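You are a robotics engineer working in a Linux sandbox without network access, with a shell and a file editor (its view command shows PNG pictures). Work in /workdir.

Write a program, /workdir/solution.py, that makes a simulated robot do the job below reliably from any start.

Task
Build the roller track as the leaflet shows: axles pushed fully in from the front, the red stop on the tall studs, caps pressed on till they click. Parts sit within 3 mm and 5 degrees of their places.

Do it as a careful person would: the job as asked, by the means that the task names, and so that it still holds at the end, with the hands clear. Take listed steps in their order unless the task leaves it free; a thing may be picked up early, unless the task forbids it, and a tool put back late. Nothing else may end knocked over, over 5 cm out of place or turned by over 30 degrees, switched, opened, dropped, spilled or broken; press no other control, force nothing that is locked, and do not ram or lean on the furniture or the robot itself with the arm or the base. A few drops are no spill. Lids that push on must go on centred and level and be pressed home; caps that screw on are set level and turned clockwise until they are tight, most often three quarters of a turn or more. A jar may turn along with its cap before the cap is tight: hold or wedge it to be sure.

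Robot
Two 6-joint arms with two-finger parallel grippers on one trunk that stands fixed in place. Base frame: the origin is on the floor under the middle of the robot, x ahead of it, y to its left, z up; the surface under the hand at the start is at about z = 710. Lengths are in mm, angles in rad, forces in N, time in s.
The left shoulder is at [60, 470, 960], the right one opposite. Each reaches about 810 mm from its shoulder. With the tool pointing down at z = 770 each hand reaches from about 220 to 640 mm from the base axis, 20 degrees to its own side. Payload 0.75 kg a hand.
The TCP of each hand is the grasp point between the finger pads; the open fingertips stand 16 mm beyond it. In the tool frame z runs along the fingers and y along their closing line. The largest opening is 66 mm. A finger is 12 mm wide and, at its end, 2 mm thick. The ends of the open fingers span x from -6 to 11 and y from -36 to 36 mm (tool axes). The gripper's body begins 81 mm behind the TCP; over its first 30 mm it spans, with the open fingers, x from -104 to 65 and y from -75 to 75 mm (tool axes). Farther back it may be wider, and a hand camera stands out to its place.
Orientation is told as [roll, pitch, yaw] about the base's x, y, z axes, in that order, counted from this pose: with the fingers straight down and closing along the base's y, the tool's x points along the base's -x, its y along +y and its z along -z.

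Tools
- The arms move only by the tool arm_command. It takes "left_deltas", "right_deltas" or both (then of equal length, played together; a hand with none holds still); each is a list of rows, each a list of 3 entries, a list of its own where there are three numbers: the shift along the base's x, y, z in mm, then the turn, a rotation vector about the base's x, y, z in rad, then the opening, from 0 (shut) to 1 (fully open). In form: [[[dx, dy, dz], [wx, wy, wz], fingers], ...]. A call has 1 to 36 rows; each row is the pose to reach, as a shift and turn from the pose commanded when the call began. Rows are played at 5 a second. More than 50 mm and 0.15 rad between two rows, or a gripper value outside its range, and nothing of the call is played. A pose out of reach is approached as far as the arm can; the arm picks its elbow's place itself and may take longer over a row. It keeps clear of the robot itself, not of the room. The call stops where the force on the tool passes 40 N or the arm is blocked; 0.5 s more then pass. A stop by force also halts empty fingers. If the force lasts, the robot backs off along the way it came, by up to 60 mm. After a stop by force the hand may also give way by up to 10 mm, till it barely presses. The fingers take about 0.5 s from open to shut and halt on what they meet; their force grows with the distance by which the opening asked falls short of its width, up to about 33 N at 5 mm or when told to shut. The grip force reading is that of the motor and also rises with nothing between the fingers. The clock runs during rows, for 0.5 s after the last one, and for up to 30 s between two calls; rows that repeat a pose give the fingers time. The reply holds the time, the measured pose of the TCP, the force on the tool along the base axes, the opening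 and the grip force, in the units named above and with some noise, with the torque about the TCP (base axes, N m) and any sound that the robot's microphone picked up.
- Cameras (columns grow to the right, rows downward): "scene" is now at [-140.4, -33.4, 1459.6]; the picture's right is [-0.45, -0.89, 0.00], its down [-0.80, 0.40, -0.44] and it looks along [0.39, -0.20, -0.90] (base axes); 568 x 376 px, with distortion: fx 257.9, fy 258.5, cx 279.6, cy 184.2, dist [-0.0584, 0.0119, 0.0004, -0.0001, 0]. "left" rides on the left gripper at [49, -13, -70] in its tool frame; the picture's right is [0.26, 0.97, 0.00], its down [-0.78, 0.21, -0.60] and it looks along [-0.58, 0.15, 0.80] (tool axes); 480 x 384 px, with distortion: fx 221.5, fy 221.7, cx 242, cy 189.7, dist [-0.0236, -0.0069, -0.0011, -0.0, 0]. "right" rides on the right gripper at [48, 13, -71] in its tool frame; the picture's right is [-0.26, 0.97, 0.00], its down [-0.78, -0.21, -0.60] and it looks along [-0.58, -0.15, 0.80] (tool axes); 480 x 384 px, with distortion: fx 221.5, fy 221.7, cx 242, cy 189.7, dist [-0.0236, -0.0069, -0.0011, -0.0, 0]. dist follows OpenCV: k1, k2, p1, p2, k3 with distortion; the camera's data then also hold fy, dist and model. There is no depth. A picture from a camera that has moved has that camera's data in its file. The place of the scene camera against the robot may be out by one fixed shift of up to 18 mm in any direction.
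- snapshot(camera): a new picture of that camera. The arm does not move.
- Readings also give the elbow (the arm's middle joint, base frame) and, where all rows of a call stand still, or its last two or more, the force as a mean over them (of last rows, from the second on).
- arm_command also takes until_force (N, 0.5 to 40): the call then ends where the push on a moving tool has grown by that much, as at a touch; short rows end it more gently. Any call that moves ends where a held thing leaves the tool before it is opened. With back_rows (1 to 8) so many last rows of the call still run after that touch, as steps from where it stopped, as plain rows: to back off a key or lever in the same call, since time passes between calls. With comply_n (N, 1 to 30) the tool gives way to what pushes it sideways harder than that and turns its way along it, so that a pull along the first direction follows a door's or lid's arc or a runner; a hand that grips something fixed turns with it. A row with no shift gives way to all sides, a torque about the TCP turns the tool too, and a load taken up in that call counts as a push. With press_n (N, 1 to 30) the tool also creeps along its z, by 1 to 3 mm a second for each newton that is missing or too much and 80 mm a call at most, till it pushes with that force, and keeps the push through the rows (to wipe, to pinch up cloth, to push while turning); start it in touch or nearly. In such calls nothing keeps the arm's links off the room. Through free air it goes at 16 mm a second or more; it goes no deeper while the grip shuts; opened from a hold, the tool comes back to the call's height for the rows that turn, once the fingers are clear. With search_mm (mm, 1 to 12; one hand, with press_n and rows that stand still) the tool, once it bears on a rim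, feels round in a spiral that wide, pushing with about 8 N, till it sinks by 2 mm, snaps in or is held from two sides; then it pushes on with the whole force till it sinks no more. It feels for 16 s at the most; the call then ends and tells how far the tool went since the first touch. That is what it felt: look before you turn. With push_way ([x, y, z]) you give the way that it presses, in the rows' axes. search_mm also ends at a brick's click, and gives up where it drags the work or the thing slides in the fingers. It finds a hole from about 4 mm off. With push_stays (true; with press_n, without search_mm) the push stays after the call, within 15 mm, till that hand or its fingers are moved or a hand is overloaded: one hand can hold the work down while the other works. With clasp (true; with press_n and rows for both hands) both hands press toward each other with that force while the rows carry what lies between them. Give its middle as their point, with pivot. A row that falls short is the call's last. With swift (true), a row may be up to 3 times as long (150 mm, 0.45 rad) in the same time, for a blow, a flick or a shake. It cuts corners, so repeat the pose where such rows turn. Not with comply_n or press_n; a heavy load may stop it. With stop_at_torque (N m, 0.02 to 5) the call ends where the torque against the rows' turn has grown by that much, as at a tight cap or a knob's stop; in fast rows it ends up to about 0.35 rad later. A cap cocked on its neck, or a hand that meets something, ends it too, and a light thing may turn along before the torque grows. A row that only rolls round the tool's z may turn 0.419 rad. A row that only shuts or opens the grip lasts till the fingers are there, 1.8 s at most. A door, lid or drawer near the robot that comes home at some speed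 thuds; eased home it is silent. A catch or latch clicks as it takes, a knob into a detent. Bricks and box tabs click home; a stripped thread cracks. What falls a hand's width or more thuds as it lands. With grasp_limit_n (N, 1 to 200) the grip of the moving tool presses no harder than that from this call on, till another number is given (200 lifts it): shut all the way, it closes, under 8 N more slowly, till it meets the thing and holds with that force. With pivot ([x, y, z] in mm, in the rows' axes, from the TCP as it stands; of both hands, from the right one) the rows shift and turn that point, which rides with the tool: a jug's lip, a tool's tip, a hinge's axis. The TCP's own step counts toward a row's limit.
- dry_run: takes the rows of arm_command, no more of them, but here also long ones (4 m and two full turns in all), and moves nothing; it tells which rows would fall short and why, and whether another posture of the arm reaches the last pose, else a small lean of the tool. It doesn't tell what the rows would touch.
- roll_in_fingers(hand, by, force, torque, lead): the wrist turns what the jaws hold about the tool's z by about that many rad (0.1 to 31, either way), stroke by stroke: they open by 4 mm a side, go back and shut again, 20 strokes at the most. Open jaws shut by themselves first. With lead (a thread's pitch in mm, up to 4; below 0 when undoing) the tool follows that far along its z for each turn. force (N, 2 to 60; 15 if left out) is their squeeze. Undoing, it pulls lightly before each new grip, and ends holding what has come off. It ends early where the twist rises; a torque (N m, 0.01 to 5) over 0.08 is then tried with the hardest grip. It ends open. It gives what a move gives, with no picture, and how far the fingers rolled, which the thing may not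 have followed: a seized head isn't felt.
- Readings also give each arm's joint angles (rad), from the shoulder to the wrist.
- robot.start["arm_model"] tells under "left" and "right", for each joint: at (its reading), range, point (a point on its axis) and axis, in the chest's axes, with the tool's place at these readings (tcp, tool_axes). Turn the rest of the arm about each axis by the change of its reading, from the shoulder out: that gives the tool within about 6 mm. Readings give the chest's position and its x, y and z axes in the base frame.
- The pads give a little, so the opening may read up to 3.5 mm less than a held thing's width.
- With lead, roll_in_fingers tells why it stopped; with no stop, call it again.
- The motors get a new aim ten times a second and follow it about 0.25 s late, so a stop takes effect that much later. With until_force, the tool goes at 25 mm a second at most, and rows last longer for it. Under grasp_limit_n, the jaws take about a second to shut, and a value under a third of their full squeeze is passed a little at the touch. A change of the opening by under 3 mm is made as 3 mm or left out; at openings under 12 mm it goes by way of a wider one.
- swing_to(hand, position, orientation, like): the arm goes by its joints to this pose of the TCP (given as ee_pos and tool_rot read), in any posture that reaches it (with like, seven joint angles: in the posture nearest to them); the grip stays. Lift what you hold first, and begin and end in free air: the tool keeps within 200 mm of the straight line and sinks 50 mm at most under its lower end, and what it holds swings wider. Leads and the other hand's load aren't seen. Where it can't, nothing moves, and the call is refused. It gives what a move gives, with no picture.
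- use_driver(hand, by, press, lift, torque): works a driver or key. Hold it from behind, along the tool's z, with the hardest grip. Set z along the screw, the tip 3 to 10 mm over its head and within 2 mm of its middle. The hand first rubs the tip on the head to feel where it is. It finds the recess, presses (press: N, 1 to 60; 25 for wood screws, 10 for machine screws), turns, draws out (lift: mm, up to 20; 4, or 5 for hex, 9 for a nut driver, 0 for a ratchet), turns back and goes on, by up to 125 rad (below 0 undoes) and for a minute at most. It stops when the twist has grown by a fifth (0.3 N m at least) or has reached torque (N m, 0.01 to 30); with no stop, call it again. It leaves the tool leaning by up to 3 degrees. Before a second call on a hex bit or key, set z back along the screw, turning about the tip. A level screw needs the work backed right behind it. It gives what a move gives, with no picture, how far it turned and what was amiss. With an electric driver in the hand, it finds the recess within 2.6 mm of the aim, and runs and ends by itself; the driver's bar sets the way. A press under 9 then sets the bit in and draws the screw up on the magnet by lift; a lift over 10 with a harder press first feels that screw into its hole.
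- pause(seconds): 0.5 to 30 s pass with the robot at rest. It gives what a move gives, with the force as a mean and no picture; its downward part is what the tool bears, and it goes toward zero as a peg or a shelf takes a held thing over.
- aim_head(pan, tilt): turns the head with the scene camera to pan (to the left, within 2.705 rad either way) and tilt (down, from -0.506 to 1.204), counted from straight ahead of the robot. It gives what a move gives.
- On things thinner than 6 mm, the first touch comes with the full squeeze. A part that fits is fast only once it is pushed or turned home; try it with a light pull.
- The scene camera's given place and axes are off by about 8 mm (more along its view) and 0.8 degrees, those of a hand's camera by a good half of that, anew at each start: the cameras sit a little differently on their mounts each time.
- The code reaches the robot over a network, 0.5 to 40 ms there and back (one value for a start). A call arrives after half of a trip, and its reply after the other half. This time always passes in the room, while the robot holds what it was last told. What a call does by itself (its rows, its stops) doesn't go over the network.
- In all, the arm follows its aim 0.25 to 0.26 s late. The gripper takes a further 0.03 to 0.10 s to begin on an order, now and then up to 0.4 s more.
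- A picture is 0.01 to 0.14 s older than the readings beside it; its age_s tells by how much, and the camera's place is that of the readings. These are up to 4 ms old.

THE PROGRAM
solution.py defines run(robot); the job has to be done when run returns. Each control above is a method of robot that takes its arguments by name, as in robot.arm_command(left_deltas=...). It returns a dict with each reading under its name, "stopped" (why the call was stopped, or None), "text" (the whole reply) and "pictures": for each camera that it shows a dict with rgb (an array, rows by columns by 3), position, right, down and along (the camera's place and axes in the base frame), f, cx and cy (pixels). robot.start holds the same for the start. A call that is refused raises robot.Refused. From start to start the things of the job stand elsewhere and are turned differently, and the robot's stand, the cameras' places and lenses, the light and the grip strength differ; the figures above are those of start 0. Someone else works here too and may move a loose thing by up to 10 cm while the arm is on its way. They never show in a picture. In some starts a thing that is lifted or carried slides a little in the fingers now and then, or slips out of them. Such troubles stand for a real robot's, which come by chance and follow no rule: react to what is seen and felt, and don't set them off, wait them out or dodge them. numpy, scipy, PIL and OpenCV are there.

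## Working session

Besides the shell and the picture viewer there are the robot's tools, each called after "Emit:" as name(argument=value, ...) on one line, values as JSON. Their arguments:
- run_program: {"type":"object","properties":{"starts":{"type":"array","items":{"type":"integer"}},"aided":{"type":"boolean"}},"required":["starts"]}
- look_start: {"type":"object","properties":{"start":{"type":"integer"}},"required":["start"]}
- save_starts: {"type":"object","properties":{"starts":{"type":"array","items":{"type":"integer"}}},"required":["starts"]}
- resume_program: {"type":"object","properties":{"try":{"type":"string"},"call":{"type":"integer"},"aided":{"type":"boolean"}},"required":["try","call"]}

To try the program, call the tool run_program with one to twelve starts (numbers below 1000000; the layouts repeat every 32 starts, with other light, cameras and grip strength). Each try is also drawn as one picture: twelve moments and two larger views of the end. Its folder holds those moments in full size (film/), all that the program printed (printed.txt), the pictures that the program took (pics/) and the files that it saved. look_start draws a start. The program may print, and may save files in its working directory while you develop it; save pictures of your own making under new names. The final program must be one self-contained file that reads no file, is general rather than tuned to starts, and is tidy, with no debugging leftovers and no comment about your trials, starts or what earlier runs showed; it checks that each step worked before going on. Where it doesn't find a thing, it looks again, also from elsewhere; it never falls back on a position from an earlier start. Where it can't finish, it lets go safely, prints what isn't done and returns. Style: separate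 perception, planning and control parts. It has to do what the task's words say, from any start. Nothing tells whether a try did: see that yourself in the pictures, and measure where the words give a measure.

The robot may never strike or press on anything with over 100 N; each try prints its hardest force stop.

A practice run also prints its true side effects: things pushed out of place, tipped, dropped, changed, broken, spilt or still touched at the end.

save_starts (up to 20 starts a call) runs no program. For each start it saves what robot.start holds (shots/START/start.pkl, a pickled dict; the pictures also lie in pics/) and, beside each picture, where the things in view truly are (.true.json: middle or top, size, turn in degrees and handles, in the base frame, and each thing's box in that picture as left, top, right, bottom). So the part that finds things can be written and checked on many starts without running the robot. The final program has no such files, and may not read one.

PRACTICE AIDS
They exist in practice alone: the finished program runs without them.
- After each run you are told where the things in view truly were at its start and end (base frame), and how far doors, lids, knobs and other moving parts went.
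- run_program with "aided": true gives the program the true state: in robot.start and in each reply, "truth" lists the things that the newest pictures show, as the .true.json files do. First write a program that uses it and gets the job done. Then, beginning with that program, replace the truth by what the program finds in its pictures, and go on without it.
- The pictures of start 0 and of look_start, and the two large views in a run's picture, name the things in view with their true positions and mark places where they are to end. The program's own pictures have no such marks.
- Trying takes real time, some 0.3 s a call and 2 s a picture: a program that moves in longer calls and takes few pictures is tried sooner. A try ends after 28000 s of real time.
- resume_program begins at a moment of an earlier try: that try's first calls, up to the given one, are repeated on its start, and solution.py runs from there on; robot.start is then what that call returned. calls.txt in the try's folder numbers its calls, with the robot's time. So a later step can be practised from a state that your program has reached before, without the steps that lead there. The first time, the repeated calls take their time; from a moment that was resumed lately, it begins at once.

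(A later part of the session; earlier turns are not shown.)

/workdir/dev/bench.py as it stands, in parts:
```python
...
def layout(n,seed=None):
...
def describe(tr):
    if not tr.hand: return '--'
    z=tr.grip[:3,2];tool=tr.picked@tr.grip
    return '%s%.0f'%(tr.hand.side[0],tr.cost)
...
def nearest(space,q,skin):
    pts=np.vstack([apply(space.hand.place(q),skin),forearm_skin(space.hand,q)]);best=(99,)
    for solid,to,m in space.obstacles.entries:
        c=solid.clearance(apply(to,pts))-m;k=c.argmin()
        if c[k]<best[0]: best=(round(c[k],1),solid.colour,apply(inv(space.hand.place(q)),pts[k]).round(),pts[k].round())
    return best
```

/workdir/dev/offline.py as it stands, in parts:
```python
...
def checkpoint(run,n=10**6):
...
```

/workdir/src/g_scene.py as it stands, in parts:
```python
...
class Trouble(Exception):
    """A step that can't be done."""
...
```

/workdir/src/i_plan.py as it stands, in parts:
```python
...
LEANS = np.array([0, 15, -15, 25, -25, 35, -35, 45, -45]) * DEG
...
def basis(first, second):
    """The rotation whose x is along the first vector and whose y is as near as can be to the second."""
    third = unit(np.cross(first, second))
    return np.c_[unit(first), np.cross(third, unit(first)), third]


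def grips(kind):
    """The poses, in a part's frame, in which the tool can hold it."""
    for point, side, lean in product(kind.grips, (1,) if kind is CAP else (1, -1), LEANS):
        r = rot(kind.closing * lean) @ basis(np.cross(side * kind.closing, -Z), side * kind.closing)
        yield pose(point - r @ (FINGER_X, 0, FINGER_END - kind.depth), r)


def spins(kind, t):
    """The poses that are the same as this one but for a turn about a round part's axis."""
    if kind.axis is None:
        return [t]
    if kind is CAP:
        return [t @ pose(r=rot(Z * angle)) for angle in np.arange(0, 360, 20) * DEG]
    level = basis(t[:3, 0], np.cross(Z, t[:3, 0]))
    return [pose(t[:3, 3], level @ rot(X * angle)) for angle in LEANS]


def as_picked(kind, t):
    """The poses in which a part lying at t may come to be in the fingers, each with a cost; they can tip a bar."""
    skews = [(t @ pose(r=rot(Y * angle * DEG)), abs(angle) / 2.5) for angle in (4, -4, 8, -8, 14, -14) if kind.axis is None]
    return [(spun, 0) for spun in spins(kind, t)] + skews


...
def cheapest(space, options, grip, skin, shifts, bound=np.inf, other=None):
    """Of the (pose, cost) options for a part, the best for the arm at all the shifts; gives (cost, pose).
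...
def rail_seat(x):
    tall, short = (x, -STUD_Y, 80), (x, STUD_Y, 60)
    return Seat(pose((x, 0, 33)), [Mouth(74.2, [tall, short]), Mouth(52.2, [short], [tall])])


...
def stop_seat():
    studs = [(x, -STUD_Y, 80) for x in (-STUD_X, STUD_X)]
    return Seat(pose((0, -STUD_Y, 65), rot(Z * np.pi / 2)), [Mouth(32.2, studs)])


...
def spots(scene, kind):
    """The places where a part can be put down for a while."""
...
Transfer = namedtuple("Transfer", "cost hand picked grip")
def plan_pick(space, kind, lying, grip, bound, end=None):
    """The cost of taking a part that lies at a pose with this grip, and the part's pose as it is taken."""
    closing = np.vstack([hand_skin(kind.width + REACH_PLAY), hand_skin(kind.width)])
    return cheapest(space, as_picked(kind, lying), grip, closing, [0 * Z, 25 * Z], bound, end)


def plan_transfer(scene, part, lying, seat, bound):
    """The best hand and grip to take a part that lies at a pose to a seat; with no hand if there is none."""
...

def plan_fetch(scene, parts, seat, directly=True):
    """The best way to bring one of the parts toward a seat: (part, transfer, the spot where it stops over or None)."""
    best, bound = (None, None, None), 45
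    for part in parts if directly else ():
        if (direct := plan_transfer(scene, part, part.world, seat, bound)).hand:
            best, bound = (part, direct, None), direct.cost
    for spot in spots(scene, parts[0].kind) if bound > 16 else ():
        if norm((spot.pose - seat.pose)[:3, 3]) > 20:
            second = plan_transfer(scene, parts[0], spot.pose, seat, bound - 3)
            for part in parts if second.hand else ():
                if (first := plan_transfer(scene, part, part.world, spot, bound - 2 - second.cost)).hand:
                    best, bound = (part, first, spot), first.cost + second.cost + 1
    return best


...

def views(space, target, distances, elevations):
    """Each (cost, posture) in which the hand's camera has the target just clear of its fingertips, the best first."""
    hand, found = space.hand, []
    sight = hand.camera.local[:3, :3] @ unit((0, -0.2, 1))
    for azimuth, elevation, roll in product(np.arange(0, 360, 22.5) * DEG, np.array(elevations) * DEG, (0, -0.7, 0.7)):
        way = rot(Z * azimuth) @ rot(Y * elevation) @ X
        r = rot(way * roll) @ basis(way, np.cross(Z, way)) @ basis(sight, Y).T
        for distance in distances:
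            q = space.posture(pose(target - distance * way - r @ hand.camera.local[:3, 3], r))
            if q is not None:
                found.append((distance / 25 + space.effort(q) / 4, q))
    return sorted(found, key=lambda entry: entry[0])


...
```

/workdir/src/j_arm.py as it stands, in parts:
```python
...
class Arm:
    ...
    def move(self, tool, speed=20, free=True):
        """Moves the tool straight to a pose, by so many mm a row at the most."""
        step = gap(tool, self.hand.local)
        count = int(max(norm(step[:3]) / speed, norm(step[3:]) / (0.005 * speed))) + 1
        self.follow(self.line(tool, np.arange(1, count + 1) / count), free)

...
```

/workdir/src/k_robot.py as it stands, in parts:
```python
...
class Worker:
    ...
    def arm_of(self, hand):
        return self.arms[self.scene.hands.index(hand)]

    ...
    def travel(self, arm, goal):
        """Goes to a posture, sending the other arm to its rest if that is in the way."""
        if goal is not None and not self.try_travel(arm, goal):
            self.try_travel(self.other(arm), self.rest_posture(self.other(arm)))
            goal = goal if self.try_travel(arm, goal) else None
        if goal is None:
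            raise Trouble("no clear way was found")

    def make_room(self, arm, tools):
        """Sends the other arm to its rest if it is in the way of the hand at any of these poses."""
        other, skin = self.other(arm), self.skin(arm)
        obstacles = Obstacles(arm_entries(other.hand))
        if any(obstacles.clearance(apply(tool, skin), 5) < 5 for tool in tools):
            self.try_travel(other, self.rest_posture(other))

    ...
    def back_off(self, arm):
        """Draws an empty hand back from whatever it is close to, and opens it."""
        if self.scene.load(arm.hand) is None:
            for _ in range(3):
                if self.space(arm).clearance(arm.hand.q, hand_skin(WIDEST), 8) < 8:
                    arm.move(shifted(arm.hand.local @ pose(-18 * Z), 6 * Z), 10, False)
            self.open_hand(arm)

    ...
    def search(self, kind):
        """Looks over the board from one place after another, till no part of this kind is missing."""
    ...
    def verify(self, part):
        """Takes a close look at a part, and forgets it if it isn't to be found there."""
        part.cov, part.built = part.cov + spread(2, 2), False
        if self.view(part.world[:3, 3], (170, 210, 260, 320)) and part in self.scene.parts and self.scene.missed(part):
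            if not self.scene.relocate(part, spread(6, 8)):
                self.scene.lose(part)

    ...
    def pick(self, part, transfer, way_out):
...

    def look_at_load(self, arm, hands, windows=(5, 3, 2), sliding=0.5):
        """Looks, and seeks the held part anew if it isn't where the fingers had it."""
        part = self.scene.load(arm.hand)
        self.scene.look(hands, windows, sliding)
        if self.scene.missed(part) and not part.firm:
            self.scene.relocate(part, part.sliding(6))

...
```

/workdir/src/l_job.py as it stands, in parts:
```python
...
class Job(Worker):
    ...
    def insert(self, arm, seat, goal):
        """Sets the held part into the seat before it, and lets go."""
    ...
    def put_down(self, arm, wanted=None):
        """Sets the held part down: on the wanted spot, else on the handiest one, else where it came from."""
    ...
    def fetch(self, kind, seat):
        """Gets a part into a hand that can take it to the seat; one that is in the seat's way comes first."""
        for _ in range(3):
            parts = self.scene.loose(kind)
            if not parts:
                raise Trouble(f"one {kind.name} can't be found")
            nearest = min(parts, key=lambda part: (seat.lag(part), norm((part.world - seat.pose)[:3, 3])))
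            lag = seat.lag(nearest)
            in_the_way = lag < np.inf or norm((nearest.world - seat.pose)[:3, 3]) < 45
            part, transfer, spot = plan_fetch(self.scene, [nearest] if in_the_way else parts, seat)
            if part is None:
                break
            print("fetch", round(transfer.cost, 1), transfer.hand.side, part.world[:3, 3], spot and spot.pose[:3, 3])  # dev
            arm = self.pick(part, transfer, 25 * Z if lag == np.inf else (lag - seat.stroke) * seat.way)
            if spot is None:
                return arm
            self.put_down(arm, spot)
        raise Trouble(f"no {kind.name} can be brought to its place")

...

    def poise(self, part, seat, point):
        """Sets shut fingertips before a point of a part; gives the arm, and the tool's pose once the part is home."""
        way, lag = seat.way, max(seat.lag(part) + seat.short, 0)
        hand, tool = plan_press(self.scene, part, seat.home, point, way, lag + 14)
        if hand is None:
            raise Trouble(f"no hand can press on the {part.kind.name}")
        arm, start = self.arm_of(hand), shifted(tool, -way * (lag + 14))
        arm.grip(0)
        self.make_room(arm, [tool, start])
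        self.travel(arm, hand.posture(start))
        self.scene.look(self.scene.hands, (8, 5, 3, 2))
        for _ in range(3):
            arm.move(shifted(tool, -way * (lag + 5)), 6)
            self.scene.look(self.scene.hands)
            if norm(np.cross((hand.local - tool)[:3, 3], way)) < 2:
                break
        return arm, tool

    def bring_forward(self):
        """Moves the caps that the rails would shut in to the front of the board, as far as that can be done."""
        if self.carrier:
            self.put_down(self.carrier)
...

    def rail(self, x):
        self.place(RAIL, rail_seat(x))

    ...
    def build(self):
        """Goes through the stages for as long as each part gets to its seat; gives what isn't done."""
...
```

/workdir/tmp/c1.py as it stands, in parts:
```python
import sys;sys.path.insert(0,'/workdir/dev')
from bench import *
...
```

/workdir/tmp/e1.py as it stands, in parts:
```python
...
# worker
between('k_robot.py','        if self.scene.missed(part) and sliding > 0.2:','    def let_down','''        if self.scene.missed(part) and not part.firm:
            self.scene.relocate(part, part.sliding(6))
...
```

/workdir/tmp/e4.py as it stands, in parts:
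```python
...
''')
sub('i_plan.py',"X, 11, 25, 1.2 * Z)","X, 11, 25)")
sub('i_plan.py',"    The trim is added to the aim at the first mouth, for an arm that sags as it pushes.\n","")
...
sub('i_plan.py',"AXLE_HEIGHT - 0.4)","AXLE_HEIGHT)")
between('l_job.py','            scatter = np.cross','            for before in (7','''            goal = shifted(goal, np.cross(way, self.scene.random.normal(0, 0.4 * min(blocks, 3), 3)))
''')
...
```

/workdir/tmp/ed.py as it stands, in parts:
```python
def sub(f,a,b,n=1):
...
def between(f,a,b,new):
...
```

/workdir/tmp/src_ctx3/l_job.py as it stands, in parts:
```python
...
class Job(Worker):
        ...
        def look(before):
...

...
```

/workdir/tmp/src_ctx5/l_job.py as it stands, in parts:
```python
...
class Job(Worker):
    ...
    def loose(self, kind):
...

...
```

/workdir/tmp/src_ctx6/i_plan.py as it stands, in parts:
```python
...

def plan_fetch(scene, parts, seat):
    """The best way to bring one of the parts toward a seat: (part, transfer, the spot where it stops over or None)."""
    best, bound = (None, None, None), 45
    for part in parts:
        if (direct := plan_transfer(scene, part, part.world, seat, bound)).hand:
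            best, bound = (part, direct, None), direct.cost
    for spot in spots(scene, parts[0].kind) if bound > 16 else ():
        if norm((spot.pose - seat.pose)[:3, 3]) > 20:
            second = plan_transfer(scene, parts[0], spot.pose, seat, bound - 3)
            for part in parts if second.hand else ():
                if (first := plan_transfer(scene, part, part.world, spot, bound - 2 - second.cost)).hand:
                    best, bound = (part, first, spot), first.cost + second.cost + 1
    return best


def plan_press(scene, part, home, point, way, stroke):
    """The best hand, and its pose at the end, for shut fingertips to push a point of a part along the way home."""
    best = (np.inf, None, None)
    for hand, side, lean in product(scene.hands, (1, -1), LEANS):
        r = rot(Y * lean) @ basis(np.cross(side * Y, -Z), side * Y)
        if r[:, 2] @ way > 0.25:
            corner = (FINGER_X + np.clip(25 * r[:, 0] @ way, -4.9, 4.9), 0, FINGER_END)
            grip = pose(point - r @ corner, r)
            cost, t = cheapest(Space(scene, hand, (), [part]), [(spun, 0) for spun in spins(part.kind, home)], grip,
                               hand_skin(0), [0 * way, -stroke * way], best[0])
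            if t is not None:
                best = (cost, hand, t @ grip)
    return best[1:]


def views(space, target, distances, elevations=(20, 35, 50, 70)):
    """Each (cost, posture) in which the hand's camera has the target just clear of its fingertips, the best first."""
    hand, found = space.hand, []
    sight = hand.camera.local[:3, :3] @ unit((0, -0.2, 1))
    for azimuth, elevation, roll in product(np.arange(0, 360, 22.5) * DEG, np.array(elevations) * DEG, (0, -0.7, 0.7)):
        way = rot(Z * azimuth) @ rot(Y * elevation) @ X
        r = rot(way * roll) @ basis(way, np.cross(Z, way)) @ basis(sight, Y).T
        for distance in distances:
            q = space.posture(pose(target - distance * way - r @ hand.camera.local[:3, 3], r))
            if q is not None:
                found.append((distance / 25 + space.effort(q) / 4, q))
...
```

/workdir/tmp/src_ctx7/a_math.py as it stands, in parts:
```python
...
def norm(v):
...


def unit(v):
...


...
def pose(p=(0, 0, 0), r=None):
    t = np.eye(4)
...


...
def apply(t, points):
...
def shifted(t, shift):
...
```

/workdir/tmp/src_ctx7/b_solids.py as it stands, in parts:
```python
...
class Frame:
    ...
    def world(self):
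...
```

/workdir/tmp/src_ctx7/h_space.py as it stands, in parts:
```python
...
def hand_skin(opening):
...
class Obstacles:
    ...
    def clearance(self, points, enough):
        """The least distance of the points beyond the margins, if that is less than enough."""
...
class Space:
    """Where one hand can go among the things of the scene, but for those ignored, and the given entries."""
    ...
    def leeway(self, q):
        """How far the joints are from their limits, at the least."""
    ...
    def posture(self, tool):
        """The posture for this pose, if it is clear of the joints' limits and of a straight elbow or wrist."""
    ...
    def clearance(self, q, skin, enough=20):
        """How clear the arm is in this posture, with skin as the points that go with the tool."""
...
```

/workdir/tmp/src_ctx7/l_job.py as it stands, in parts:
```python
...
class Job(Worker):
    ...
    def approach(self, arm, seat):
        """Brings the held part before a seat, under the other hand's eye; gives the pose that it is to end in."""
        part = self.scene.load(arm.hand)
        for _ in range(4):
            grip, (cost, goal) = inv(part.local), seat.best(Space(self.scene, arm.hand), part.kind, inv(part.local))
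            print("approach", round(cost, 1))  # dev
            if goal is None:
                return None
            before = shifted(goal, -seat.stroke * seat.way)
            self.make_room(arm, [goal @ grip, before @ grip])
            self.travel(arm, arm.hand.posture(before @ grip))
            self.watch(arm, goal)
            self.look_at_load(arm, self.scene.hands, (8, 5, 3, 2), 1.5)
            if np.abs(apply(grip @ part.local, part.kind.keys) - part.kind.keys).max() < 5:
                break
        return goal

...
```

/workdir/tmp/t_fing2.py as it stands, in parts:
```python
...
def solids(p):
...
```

View /workdir/tmp/m.png

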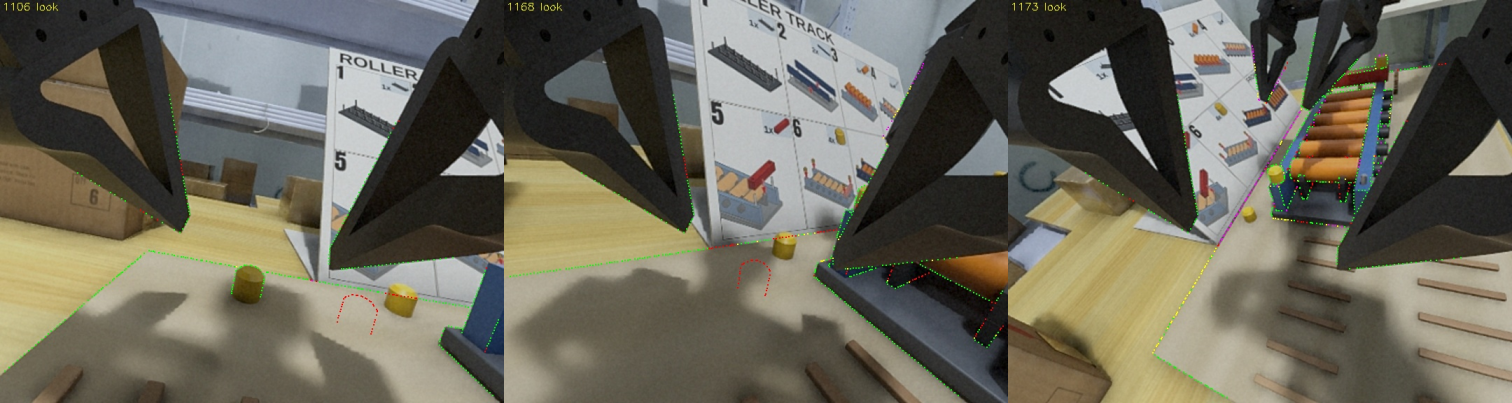

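```bash
cd /workdir && cat > tmp/e5.py <<'EOF'
from ed import *
between('i_plan.py','def grips(kind):','def spins','''def tool_turn(kind, side, lean):
    """How the tool is turned in a part's frame: closing across it, one way round or the other, and leaning along it."""
    return rot(kind.closing * lean) @ basis(np.cross(side * kind.closing, -Z), side * kind.closing)


def grips(kind, fine=False):
    """The poses, in a part's frame, in which the tool can hold it; the fine choice adds many more, and higher ones."""
    twists = np.array([0, 7, 14] if fine and kind is CAP else [0]) * DEG
    rises = (0, 3) if fine and kind in (CAP, STOP) else (0,)
    leans = np.arange(-50, 51, 5) * DEG if fine else LEANS
    for point, side, lean, twist, rise in product(kind.grips, (1,) if kind is CAP else (1, -1), leans, twists, rises):
        r = rot(Z * twist) @ tool_turn(kind, side, lean)
        yield pose(point + rise * Z - r @ (FINGER_X, 0, FINGER_END - kind.depth), r)


''')
between('i_plan.py','def plan_fetch','def views','''def plan_fetch(scene, parts, seat):
    """The best way to bring one of the parts toward a seat: (part, transfer, the spot where it stops over or None)."""
    best, bound = None, 45
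    for part in parts:
        if (direct := plan_transfer(scene, part, part.world, seat, bound)).hand:
            best, bound = (part, direct, None), direct.cost
    for spot in spots(scene, parts[0].kind) if bound > 16 else ():
        if norm((spot.pose - seat.pose)[:3, 3]) > 20:
            second = plan_transfer(scene, parts[0], spot.pose, seat, bound - 3)
            for part in parts if second.hand else ():
                if (first := plan_transfer(scene, part, part.world, spot, bound - 2 - second.cost)).hand:
                    best, bound = (part, first, spot), first.cost + second.cost + 1
    return best


def plan_rescue(scene, parts):
    """The same for parts that are hard to get at: by whatever grip takes one best, to any handy spot."""
    picks, kind, bound = [], parts[0].kind, 130
    for part, hand in product(parts, scene.hands):
        space = Space(scene, hand, (), [part])
        for grip in grips(kind, True):
            cost, picked = plan_pick(space, kind, part.world, grip, bound)
            if picked is not None:
                picks.append((part, space, Transfer(cost, hand, picked, grip)))
                bound = min(bound, cost + 15)
    for part, space, transfer in sorted(picks, key=lambda pick: pick[2].cost):
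        start = transfer.hand.posture(transfer.picked @ transfer.grip)
        costs = [(spot.best(space, kind, transfer.grip, 45, start)[0], spot) for spot in spots(scene, kind)]
        cost, spot = min(costs, key=lambda entry: entry[0], default=(45, None))
        if cost < 45:
            return part, transfer, spot
    return None


def can_be_taken(scene, part, lying, entries=()):
    """Whether a hand could well take a part if it lay at this pose, with these further things in the way."""
    spaces = [Space(scene, hand, entries, [part]) for hand in scene.hands]
    return any(plan_pick(space, part.kind, lying, grip, 24)[1] is not None
               for space, grip in product(spaces, grips(part.kind)))


def plan_press(scene, part, home, point, way, stroke):
    """The best hand, and its pose at the end, for shut fingertips to push a point of a part along the way home.

    The point and the way are in the part's frame.
    """
    best, shifts = (np.inf, None, None), np.linspace(0, -stroke * home[:3, :3] @ way, 3)
    for hand, side, lean in product(scene.hands, (1, -1), LEANS):
        r = tool_turn(part.kind, side, lean)
        if r[:, 2] @ way > 0.25:
            corner = (FINGER_X + np.clip(25 * r[:, 0] @ way, -4.9, 4.9), 0, FINGER_END)
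            grip = pose(point - r @ corner, r)
            cost, t = cheapest(Space(scene, hand, (), [part]), as_picked(part.kind, home), grip, hand_skin(0), shifts,
                               best[0])
            if t is not None:
                best = (cost, hand, t @ grip)
    return best[1:]


def plan_shove(scene, part):
    """How to push a bar lengthwise to where it can be taken: (hand, its last pose, the bar's last pose); or None."""
    obstacles = Space(scene, scene.hands[0], (), [part]).obstacles
    for length, way in product((45, 90, 135, 180), (Y, -Y)):
        path = [part.world @ pose(along * way) for along in np.linspace(0, length, 6)]
        clear = min(obstacles.clearance(apply(t, part.kind.skin) + 4 * Z, 2) for t in path) > -1
        if clear and BOARD.clearance(path[-1][None, :3, 3] * (1, 1, 0))[0] <= 0 and can_be_taken(scene, part, path[-1]):
            hand, tool = plan_press(scene, part, path[-1], -way * part.kind.length / 2, way, length + 14)
            if hand:
                return hand, tool, path[-1]
    return None


''')
sub('l_job.py','''            part, transfer, spot = plan_fetch(self.scene, [nearest] if in_the_way else parts, seat)
            if part is None:
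                break
''','''            parts = [nearest] if in_the_way else parts
            plan = plan_fetch(self.scene, parts, seat)
            if plan is None and kind is STOP and self.shove(nearest):
                continue
            if (plan := plan or plan_rescue(self.scene, parts)) is None:
                break
            part, transfer, spot = plan
''')
sub('l_job.py',"        for _ in range(3):\n            parts = self.scene.loose(kind)","        for _ in range(4):\n            parts = self.scene.loose(kind)")
between('l_job.py','    def poise(','    def rail(','''    def poise(self, part, seat, point):
        """Sets shut fingertips before a point of a part; gives the arm, and the tool's pose once the part is home."""
        lag = max(seat.lag(part) + seat.short, 0)
        hand, tool = plan_press(self.scene, part, seat.home, point, seat.way, lag + 14)
        if hand is None:
            raise Trouble(f"no hand can press on the {part.kind.name}")
        return self.point_at(hand, tool, seat.way, lag), tool

    def bring_forward(self):
        """Moves the caps that the rails would shut in to the front of the board, as far as that can be done."""
        if self.carrier:
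            self.put_down(self.carrier)
        self.search(CAP)
        rails = [(RAIL.solids[0], rail_seat(x).home, 0) for x in (-STUD_X, STUD_X)]
        for cap in self.scene.loose(CAP):
            if not can_be_taken(self.scene, cap, cap.world, rails) and (plan := plan_rescue(self.scene, [cap])):
                _, transfer, spot = plan
                print("forward", cap.world[:3, 3], round(transfer.cost, 1), transfer.hand.side, spot.pose[:3, 3])  # dev
                self.put_down(self.pick(cap, transfer, 25 * Z), spot)

''')
sub('k_robot.py','''    def look_at_load(''','''    def point_at(self, hand, tool, way, stroke):
        """Brings shut fingertips to just before the start of a push that goes so far along the way, to a pose."""
        arm, start = self.arm_of(hand), shifted(tool, -way * (stroke + 14))
        arm.grip(0)
        self.make_room(arm, [tool, start])
        self.travel(arm, hand.posture(start))
        self.scene.look(self.scene.hands, (8, 5, 3, 2))
        for _ in range(3):
            arm.move(shifted(tool, -way * (stroke + 5)), 6)
            self.scene.look(self.scene.hands)
            if norm(np.cross((hand.local - tool)[:3, 3], way)) < 2:
                break
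        return arm

    def shove(self, part):
        """Pushes a bar that lies too close to something out into the open; tells whether there was a way to."""
        if plan := plan_shove(self.scene, part):
            hand, tool, end = plan
            shift = (end - part.world)[:3, 3]
            print("shove", hand.side, part.world[:3, 3], shift)  # dev
            arm = self.point_at(hand, tool, unit(shift), norm(shift))
            arm.move(tool, 6, False)
            part.local = end
            self.back_off(arm)
            self.verify(part)
            self.search(part.kind)
        return plan is not None

    def look_at_load(''')
EOF
PYTHONPATH=$PYTHONPATH:tmp python3 tmp/e5.py
cat > tmp/c2.py <<'EOF'
import sys;sys.path.insert(0,'/workdir/dev')
from bench import *
def show(a,s,cap):
    t0=time.time();pl=plan_rescue(s,[cap])
    if not pl: print(a,cap.world[:3,3],None,'%.0fs'%(time.time()-t0));return
    _,tr,spot=pl;h=tr.hand;sp=Space(s,h,(),[cap]);q=h.posture(tr.picked@tr.grip);skin=np.vstack([hand_skin(cap.kind.width+12),hand_skin(cap.kind.width)])
    print(a,cap.world[:3,3],h.side,'cost %.0f lean %.0f leeway %.3f'%(tr.cost,np.degrees(np.arccos(-(tr.picked@tr.grip)[2,2])),sp.leeway(q)),q,nearest(sp,q,skin)[:2],spot.pose[:3,3],'%.0fs'%(time.time()-t0))
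for a in '024s35:30 024s73:30 024s85:30 024s35:1300'.split():
    run,n=a.split(':');job=checkpoint(run.replace('s','_start'),int(n));s=job.scene
    show(a,s,sorted(s.loose(CAP),key=lambda p:p.world[1,3])[0])
job=checkpoint('024_start85',1170);s=job.scene;cap=s.loose(CAP)[0];cap.local=pose((93,165.5,8.5));show('85',s,cap)
for lay in (0,1,5,7,12,3,19):
  for x,y,yaw in ((77,51,0),(80,-40,0.1),(103,0,0)):
    job,c=layout(lay);s=job.scene;build(job,14);p=s.loose(STOP)[0];p.local=pose((x,y,11),rot(Z*yaw));t0=time.time()
    pl=plan_fetch(s,[p],stop_seat());sh=None if pl else plan_shove(s,p)
    print(lay,c[:2],(x,y),pl and describe(pl[1]),sh and (sh[0].side,sh[2][:3,3]),'%.0fs'%(time.time()-t0))
    if not pl and not sh: show('  ',s,p)
EOF
python3 tmp/c2.py
```

```text
Still running in the background as job /tmp/bash_jobs.1000/2b373ce3cc46 (pid 9346).
```

```bash
cd /workdir; J=/tmp/bash_jobs.1000/2b373ce3cc46; ls $J; cat $J/rc 2>/dev/null; tail -50 $J/stdout; tail -20 $J/stderr; ps aux | grep -c "tmp/c2.py"; wc -l src/*.py
```

```text
pid
stderr
stdout
waiter
2
    64 src/a_math.py
   108 src/b_solids.py
    89 src/c_model.py
   360 src/d_vision.py
    77 src/e_chain.py
    72 src/f_hand.py
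   352 src/g_scene.py
   117 src/h_space.py
   291 src/i_plan.py
   123 src/j_arm.py
   257 src/k_robot.py
   306 src/l_job.py
  2216 total
```

```bash
cd /workdir; cat tmp/c2.py; cat dev/stub.py; cat build.py
```

```text
import sys;sys.path.insert(0,'/workdir/dev')
from bench import *
def show(a,s,cap):
    t0=time.time();pl=plan_rescue(s,[cap])
    if not pl: print(a,cap.world[:3,3],None,'%.0fs'%(time.time()-t0));return
    _,tr,spot=pl;h=tr.hand;sp=Space(s,h,(),[cap]);q=h.posture(tr.picked@tr.grip);skin=np.vstack([hand_skin(cap.kind.width+12),hand_skin(cap.kind.width)])
    print(a,cap.world[:3,3],h.side,'cost %.0f lean %.0f leeway %.3f'%(tr.cost,np.degrees(np.arccos(-(tr.picked@tr.grip)[2,2])),sp.leeway(q)),q,nearest(sp,q,skin)[:2],spot.pose[:3,3],'%.0fs'%(time.time()-t0))
for a in '024s35:30 024s73:30 024s85:30 024s35:1300'.split():
    run,n=a.split(':');job=checkpoint(run.replace('s','_start'),int(n));s=job.scene
    show(a,s,sorted(s.loose(CAP),key=lambda p:p.world[1,3])[0])
job=checkpoint('024_start85',1170);s=job.scene;cap=s.loose(CAP)[0];cap.local=pose((93,165.5,8.5));show('85',s,cap)
for lay in (0,1,5,7,12,3,19):
  for x,y,yaw in ((77,51,0),(80,-40,0.1),(103,0,0)):
    job,c=layout(lay);s=job.scene;build(job,14);p=s.loose(STOP)[0];p.local=pose((x,y,11),rot(Z*yaw));t0=time.time()
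    pl=plan_fetch(s,[p],stop_seat());sh=None if pl else plan_shove(s,p)
    print(lay,c[:2],(x,y),pl and describe(pl[1]),sh and (sh[0].side,sh[2][:3,3]),'%.0fs'%(time.time()-t0))
    if not pl and not sh: show('  ',s,p)
import sys;sys.path[:0]=['/workdir/src','/workdir/dev']
from harness import *
from l_job import *
def run(robot): main(robot, lambda r: steps(r, Job))
"""Joins src/*.py into solution.py."""
import glob,re,sys
HEAD='''"""Builds the roller track: two rails, six rollers, six axles, the stop and four caps.

The hand cameras' pictures are fitted to a model of the kit, which tells where the parts and the hands truly are.
Each part is picked, carried under the eye of the other hand's camera, felt into its seat, and checked.
Lengths are in mm, angles in rad, forces in N.
"""
'''
SECTION={'a':'Geometry','c':'Model of the kit and of the hands','d':'Perception','h':'Planning','j':'Control','l':'The job'}
out=HEAD
for f in sorted(glob.glob('/workdir/src/[a-z]_*.py')):
    lines=[l for l in open(f).read().splitlines() if not l.endswith('# dev') and not re.match(r'from [a-z]_\w+ import \*',l)]
    text='\n'.join(lines).strip('\n');k=f.split('/')[-1][0]
    head='# '+(' '+SECTION[k]+' ').center(116,'=')+'\n\n' if k in SECTION else ''
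    if k=='a': i=text.index('cv2.setNumThreads');out+=text[:i]+head+text[i:]+'\n'
    else: out+='\n\n'+head+text+'\n'
open(sys.argv[1] if len(sys.argv)>1 else '/workdir/solution.py','w').write(out)
print(len(out.splitlines()),'lines; long:',[k+1 for k,l in enumerate(out.splitlines()) if len(l)>120])
```

```bash
cd /workdir; ps aux --sort=-%cpu | head -5; cat src/i_plan.py
```

```text
USER       PID %CPU %MEM    VSZ   RSS TTY      STAT START   TIME COMMAND
root         1  0.4  0.3  67788 14604 ?        S<Ll Dec27   2:28 /process_api --firecracker-init --addr 0.0.0.0:2024 --max-ws-buffer-size 32768 --block-local-connections --log-vsock-port 5002 --control-vsock-port 5001 --listen-vsock-port 2024 --tcp-readiness-only --auth-required
root      2871  0.3  0.0      0     0 ?        I    00:27   1:33 [kdamond.0]
from h_space import *

LEANS = np.array([0, 15, -15, 25, -25, 35, -35, 45, -45]) * DEG
# How much wider than a part the fingers are when they reach for it and when they let go of it.
REACH_PLAY, RELEASE_PLAY = 12, 7
# How steeply a camera looks down, in degrees.
FROM_ABOVE, FROM_THE_SIDE, ANY_HEIGHT = (55, 70), (15, 28), (20, 35, 50, 70)


def basis(first, second):
    """The rotation whose x is along the first vector and whose y is as near as can be to the second."""
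    third = unit(np.cross(first, second))
    return np.c_[unit(first), np.cross(third, unit(first)), third]


def tool_turn(kind, side, lean):
    """How the tool is turned in a part's frame: closing across it, one way round or the other, and leaning along it."""
    return rot(kind.closing * lean) @ basis(np.cross(side * kind.closing, -Z), side * kind.closing)


def grips(kind, fine=False):
    """The poses, in a part's frame, in which the tool can hold it; the fine choice adds many more, and higher ones."""
    twists = np.array([0, 7, 14] if fine and kind is CAP else [0]) * DEG
    rises = (0, 3) if fine and kind in (CAP, STOP) else (0,)
    leans = np.arange(-50, 51, 5) * DEG if fine else LEANS
    for point, side, lean, twist, rise in product(kind.grips, (1,) if kind is CAP else (1, -1), leans, twists, rises):
        r = rot(Z * twist) @ tool_turn(kind, side, lean)
        yield pose(point + rise * Z - r @ (FINGER_X, 0, FINGER_END - kind.depth), r)


def spins(kind, t):
    """The poses that are the same as this one but for a turn about a round part's axis."""
    if kind.axis is None:
        return [t]
    if kind is CAP:
        return [t @ pose(r=rot(Z * angle)) for angle in np.arange(0, 360, 20) * DEG]
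    level = basis(t[:3, 0], np.cross(Z, t[:3, 0]))
    return [pose(t[:3, 3], level @ rot(X * angle)) for angle in LEANS]


def as_picked(kind, t):
    """The poses in which a part lying at t may come to be in the fingers, each with a cost; they can tip a bar."""
    skews = [(t @ pose(r=rot(Y * angle * DEG)), abs(angle) / 2.5) for angle in (4, -4, 8, -8, 14, -14) if kind.axis is None]
    return [(spun, 0) for spun in spins(kind, t)] + skews


def as_placed(kind, t):
    """The poses that do for a part that is to be at t."""
    ends = [t] if kind in (AXLE, CAP) else [t, t @ pose(r=rot(Z * np.pi))]
    return [(spun, 0) for end in ends for spun in spins(kind, end)]


def sweep(q, other):
    """The cost of swinging a held part far round between two postures."""
    return 0 if other is None else 1.5 * (np.maximum(np.abs(q - other) - 1.3, 0) ** 2).sum()


def cheapest(space, options, grip, skin, shifts, bound=np.inf, other=None):
    """Of the (pose, cost) options for a part, the best for the arm at all the shifts; gives (cost, pose).

    The part is carried from there to the other posture, or back, if one is given.
    """
    ranked, best = [], (bound, None)
    for t, cost in options:
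        postures = list(takewhile(lambda q: q is not None, (space.posture(shifted(t @ grip, s)) for s in shifts)))
        if len(postures) == len(shifts):
            cost += space.whim() + max(map(space.effort, postures)) + sweep(postures[0], other)
            ranked.append((cost, t, postures))
    for cost, t, postures in sorted(ranked, key=lambda entry: entry[0]):
        if cost >= best[0]:
            break
        clearance = min(space.clearance(q, skin, 4) for q in postures)
        cost += (4 - clearance) ** 2 / 2 + 25 * max(1 - clearance, 0)
        if clearance > -2 and cost < best[0]:
            best = (cost, t)
    return best


# A narrow opening that a part meets so far before its seat, at these points, while it is held at the pivots.
Mouth = namedtuple("Mouth", "before points pivots", defaults=[[]])


class Seat:
    """Where a part belongs, the mouths that it passes, in their order, and the way that it comes.

    It is let go so far short of its home, and counts as set once it is within the slack of that.
    Where it binds in the hand within the glide of that, it is left to slide down by itself.
    """

    def __init__(self, home, mouths=(), way=-Z, short=0, slack=3):
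        self.home, self.mouths, self.way, self.short, self.slack = home, mouths, way, short, slack
        self.pose = shifted(home, -short * way)
        self.stroke = (mouths[0].before if mouths else 5) + 14
        self.glide = max(9, mouths[-1].before - 20) if mouths else 6

    def best(self, space, kind, grip, bound=np.inf, start=None):
        return cheapest(space, as_placed(kind, self.pose), grip, hand_skin(kind.width + RELEASE_PLAY),
                        [0 * self.way, -self.stroke * self.way], bound, start)

    def lag(self, part):
        """How far a part on its way into the seat is from where it is let go; infinite if it is elsewhere."""
        offsets = min((part.keys - apply(t, part.kind.keys) for t, _ in as_placed(part.kind, self.pose)), key=norm)
        lag, aside = lag_and_aside(offsets, self.way)
        return lag if aside < 6 and -self.short - 6 < lag < self.stroke else np.inf


def lag_and_aside(offsets, way):
    """How far the offsets go against the way, and how far across it, at the most."""
    return (offsets @ -way).max(), np.linalg.norm(np.cross(offsets, way), axis=1).max()


def rail_seat(x):
    tall, short = (x, -STUD_Y, 80), (x, STUD_Y, 60)
    return Seat(pose((x, 0, 33)), [Mouth(74.2, [tall, short]), Mouth(52.2, [short], [tall])])


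def roller_seat(scene, y):
    x = np.mean([rail.world[0, 3] for rail in scene.built(RAIL)])
    return Seat(pose((x, y, 40.7)), [Mouth(28.3, [(-40, y, RAIL_TOP), (40, y, RAIL_TOP)])])


def axle_seat(scene, y):
    front = min(scene.built(RAIL), key=lambda rail: rail.world[0, 3]).world[:3, 3]
    near, far = (-STUD_X, y, AXLE_HEIGHT), (41, y, AXLE_HEIGHT)
    return Seat(pose((front[0] - 7 + 51.4, y + front[1], AXLE_HEIGHT)),
                [Mouth(104, [near]), Mouth(89, [near]), Mouth(8, [far], [near])], X, 11, 25)


def stop_seat():
    studs = [(x, -STUD_Y, 80) for x in (-STUD_X, STUD_X)]
    return Seat(pose((0, -STUD_Y, 65), rot(Z * np.pi / 2)), [Mouth(32.2, studs)])


def cap_seat(x, y):
    home = pose((x, y, (STOP_TOP if y < 0 else RAIL_TOP) + 8.5))
    return Seat(home, [Mouth(6.2, [home[:3, 3]])], short=4)


def spots(scene, kind):
    """The places where a part can be put down for a while."""
    if kind is ROLLER:
        seats = [Seat(t) for t in RUNNERS] + [roller_seat(scene, y) for y in SLOTS[3:]]
        return [seat for seat in seats if scene.vacant(kind, [seat.pose])]
    if kind is RAIL:
        poses = level_poses(list(product((-112, -160), (0, -45, 45), (0,))), [0])
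    else:
        yaws = {STOP: (0, np.pi / 2), AXLE: (0, np.pi / 2, -np.pi / 2)}.get(kind, (0,))
        rows = (-135, -84) if kind is CAP else (-135,)
        poses = level_poses(list(product(rows, (0, 60, -60, 120, -120), (0,))), yaws)
    return [Seat(t) for t in scene.vacant(kind, poses @ kind.rest)]


Transfer = namedtuple("Transfer", "cost hand picked grip")


def plan_pick(space, kind, lying, grip, bound, end=None):
    """The cost of taking a part that lies at a pose with this grip, and the part's pose as it is taken."""
    closing = np.vstack([hand_skin(kind.width + REACH_PLAY), hand_skin(kind.width)])
    return cheapest(space, as_picked(kind, lying), grip, closing, [0 * Z, 25 * Z], bound, end)


def plan_transfer(scene, part, lying, seat, bound):
    """The best hand and grip to take a part that lies at a pose to a seat; with no hand if there is none."""
    best = Transfer(bound, None, None, None)
    for hand in scene.hands[::-1]:
        space = Space(scene, hand, (), [part])
        for grip in grips(part.kind):
            cost, placed = seat.best(space, part.kind, grip, best.cost)
            if placed is not None:
                more, picked = plan_pick(space, part.kind, lying, grip, best.cost - cost, hand.posture(placed @ grip))
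                if picked is not None:
                    best = Transfer(cost + more, hand, picked, grip)
    return best


def plan_fetch(scene, parts, seat):
    """The best way to bring one of the parts toward a seat: (part, transfer, the spot where it stops over or None)."""
    best, bound = None, 45
    for part in parts:
        if (direct := plan_transfer(scene, part, part.world, seat, bound)).hand:
            best, bound = (part, direct, None), direct.cost
    for spot in spots(scene, parts[0].kind) if bound > 16 else ():
        if norm((spot.pose - seat.pose)[:3, 3]) > 20:
            second = plan_transfer(scene, parts[0], spot.pose, seat, bound - 3)
            for part in parts if second.hand else ():
                if (first := plan_transfer(scene, part, part.world, spot, bound - 2 - second.cost)).hand:
                    best, bound = (part, first, spot), first.cost + second.cost + 1
    return best


def plan_rescue(scene, parts):
    """The same for parts that are hard to get at: by whatever grip takes one best, to any handy spot."""
    picks, kind, bound = [], parts[0].kind, 130
    for part, hand in product(parts, scene.hands):
        space = Space(scene, hand, (), [part])
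        for grip in grips(kind, True):
            cost, picked = plan_pick(space, kind, part.world, grip, bound)
            if picked is not None:
                picks.append((part, space, Transfer(cost, hand, picked, grip)))
                bound = min(bound, cost + 15)
    for part, space, transfer in sorted(picks, key=lambda pick: pick[2].cost):
        start = transfer.hand.posture(transfer.picked @ transfer.grip)
        costs = [(spot.best(space, kind, transfer.grip, 45, start)[0], spot) for spot in spots(scene, kind)]
        cost, spot = min(costs, key=lambda entry: entry[0], default=(45, None))
        if cost < 45:
            return part, transfer, spot
    return None


def can_be_taken(scene, part, lying, entries=()):
    """Whether a hand could well take a part if it lay at this pose, with these further things in the way."""
    spaces = [Space(scene, hand, entries, [part]) for hand in scene.hands]
    return any(plan_pick(space, part.kind, lying, grip, 24)[1] is not None
               for space, grip in product(spaces, grips(part.kind)))


def plan_press(scene, part, home, point, way, stroke):
    """The best hand, and its pose at the end, for shut fingertips to push a point of a part along the way home.

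    The point and the way are in the part's frame.
    """
    best, shifts = (np.inf, None, None), np.linspace(0, -stroke * home[:3, :3] @ way, 3)
    for hand, side, lean in product(scene.hands, (1, -1), LEANS):
        r = tool_turn(part.kind, side, lean)
        if r[:, 2] @ way > 0.25:
            corner = (FINGER_X + np.clip(25 * r[:, 0] @ way, -4.9, 4.9), 0, FINGER_END)
            grip = pose(point - r @ corner, r)
            cost, t = cheapest(Space(scene, hand, (), [part]), as_picked(part.kind, home), grip, hand_skin(0), shifts,
                               best[0])
            if t is not None:
                best = (cost, hand, t @ grip)
    return best[1:]


def plan_shove(scene, part):
    """How to push a bar lengthwise to where it can be taken: (hand, its last pose, the bar's last pose); or None."""
    obstacles = Space(scene, scene.hands[0], (), [part]).obstacles
    for length, way in product((45, 90, 135, 180), (Y, -Y)):
        path = [part.world @ pose(along * way) for along in np.linspace(0, length, 6)]
        clear = min(obstacles.clearance(apply(t, part.kind.skin) + 4 * Z, 2) for t in path) > -1
        if clear and BOARD.clearance(path[-1][None, :3, 3] * (1, 1, 0))[0] <= 0 and can_be_taken(scene, part, path[-1]):
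            hand, tool = plan_press(scene, part, path[-1], -way * part.kind.length / 2, way, length + 14)
            if hand:
                return hand, tool, path[-1]
    return None


def views(space, target, distances, elevations):
    """Each (cost, posture) in which the hand's camera has the target just clear of its fingertips, the best first."""
    hand, found = space.hand, []
    sight = hand.camera.local[:3, :3] @ unit((0, -0.2, 1))
    for azimuth, elevation, roll in product(np.arange(0, 360, 22.5) * DEG, np.array(elevations) * DEG, (0, -0.7, 0.7)):
        way = rot(Z * azimuth) @ rot(Y * elevation) @ X
        r = rot(way * roll) @ basis(way, np.cross(Z, way)) @ basis(sight, Y).T
        for distance in distances:
            q = space.posture(pose(target - distance * way - r @ hand.camera.local[:3, 3], r))
            if q is not None:
                found.append((distance / 25 + space.effort(q) / 4, q))
    return sorted(found, key=lambda entry: entry[0])


def plan_showing(space, other, part, t):
    """The posture that holds a part at a pose, but shifted along y till the other hand's camera can come close."""
    shoulder, skin = apply(other.stand, other.chain.shoulder), hand_skin(part.kind.width)
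    skin, tool, best = np.vstack([skin, apply(part.local, part.kind.skin)]), t @ inv(part.local), None
    for shift in np.outer(np.arange(0, 240, 20), Y * np.sign(shoulder[1])):
        tip, q = apply(t, part.kind.keys[0]) + shift, space.posture(shifted(tool, shift))
        if q is not None and abs(tip[1]) < 130 and sweep(q, best) < 1 and space.clearance(q, skin, 4) > 1:
            best = q
            if norm((tip - shoulder)[:2]) < 660:
                break
    return best


def plan_view(scene, space, part, others, elevations, count=14):
    """The postures from which a free hand's camera, with those of the others, tells most of a part's keys."""
    hand, keys, skin = space.hand, part.keys, hand_skin(WIDEST)
    now, opening, chosen = hand.q, hand.opening, []
    stay = [(0, now)] if elevations is ANY_HEIGHT else []
    for _, q in stay + views(space, keys[0], (150, 190, 240, 300, 380, 480), elevations):
        eye = apply(hand.place(q), hand.camera.local[:3, 3])
        if all(norm(eye - other) > 70 for other, _ in chosen) and space.clearance(q, skin, 18) >= (18 if chosen else 12):
            chosen.append((eye, q))
            if len(chosen) == count:
                break
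    doubts = []
    for _, q in chosen:
        hand.set(q, WIDEST)
        doubts.append(scene.doubt(part, [hand, *others]) * (0.8 if q is now else 1) * (1 + scene.whim() / 10))
    hand.set(now, opening)
    return [chosen[k][1] for k in np.argsort(doubts)]
```

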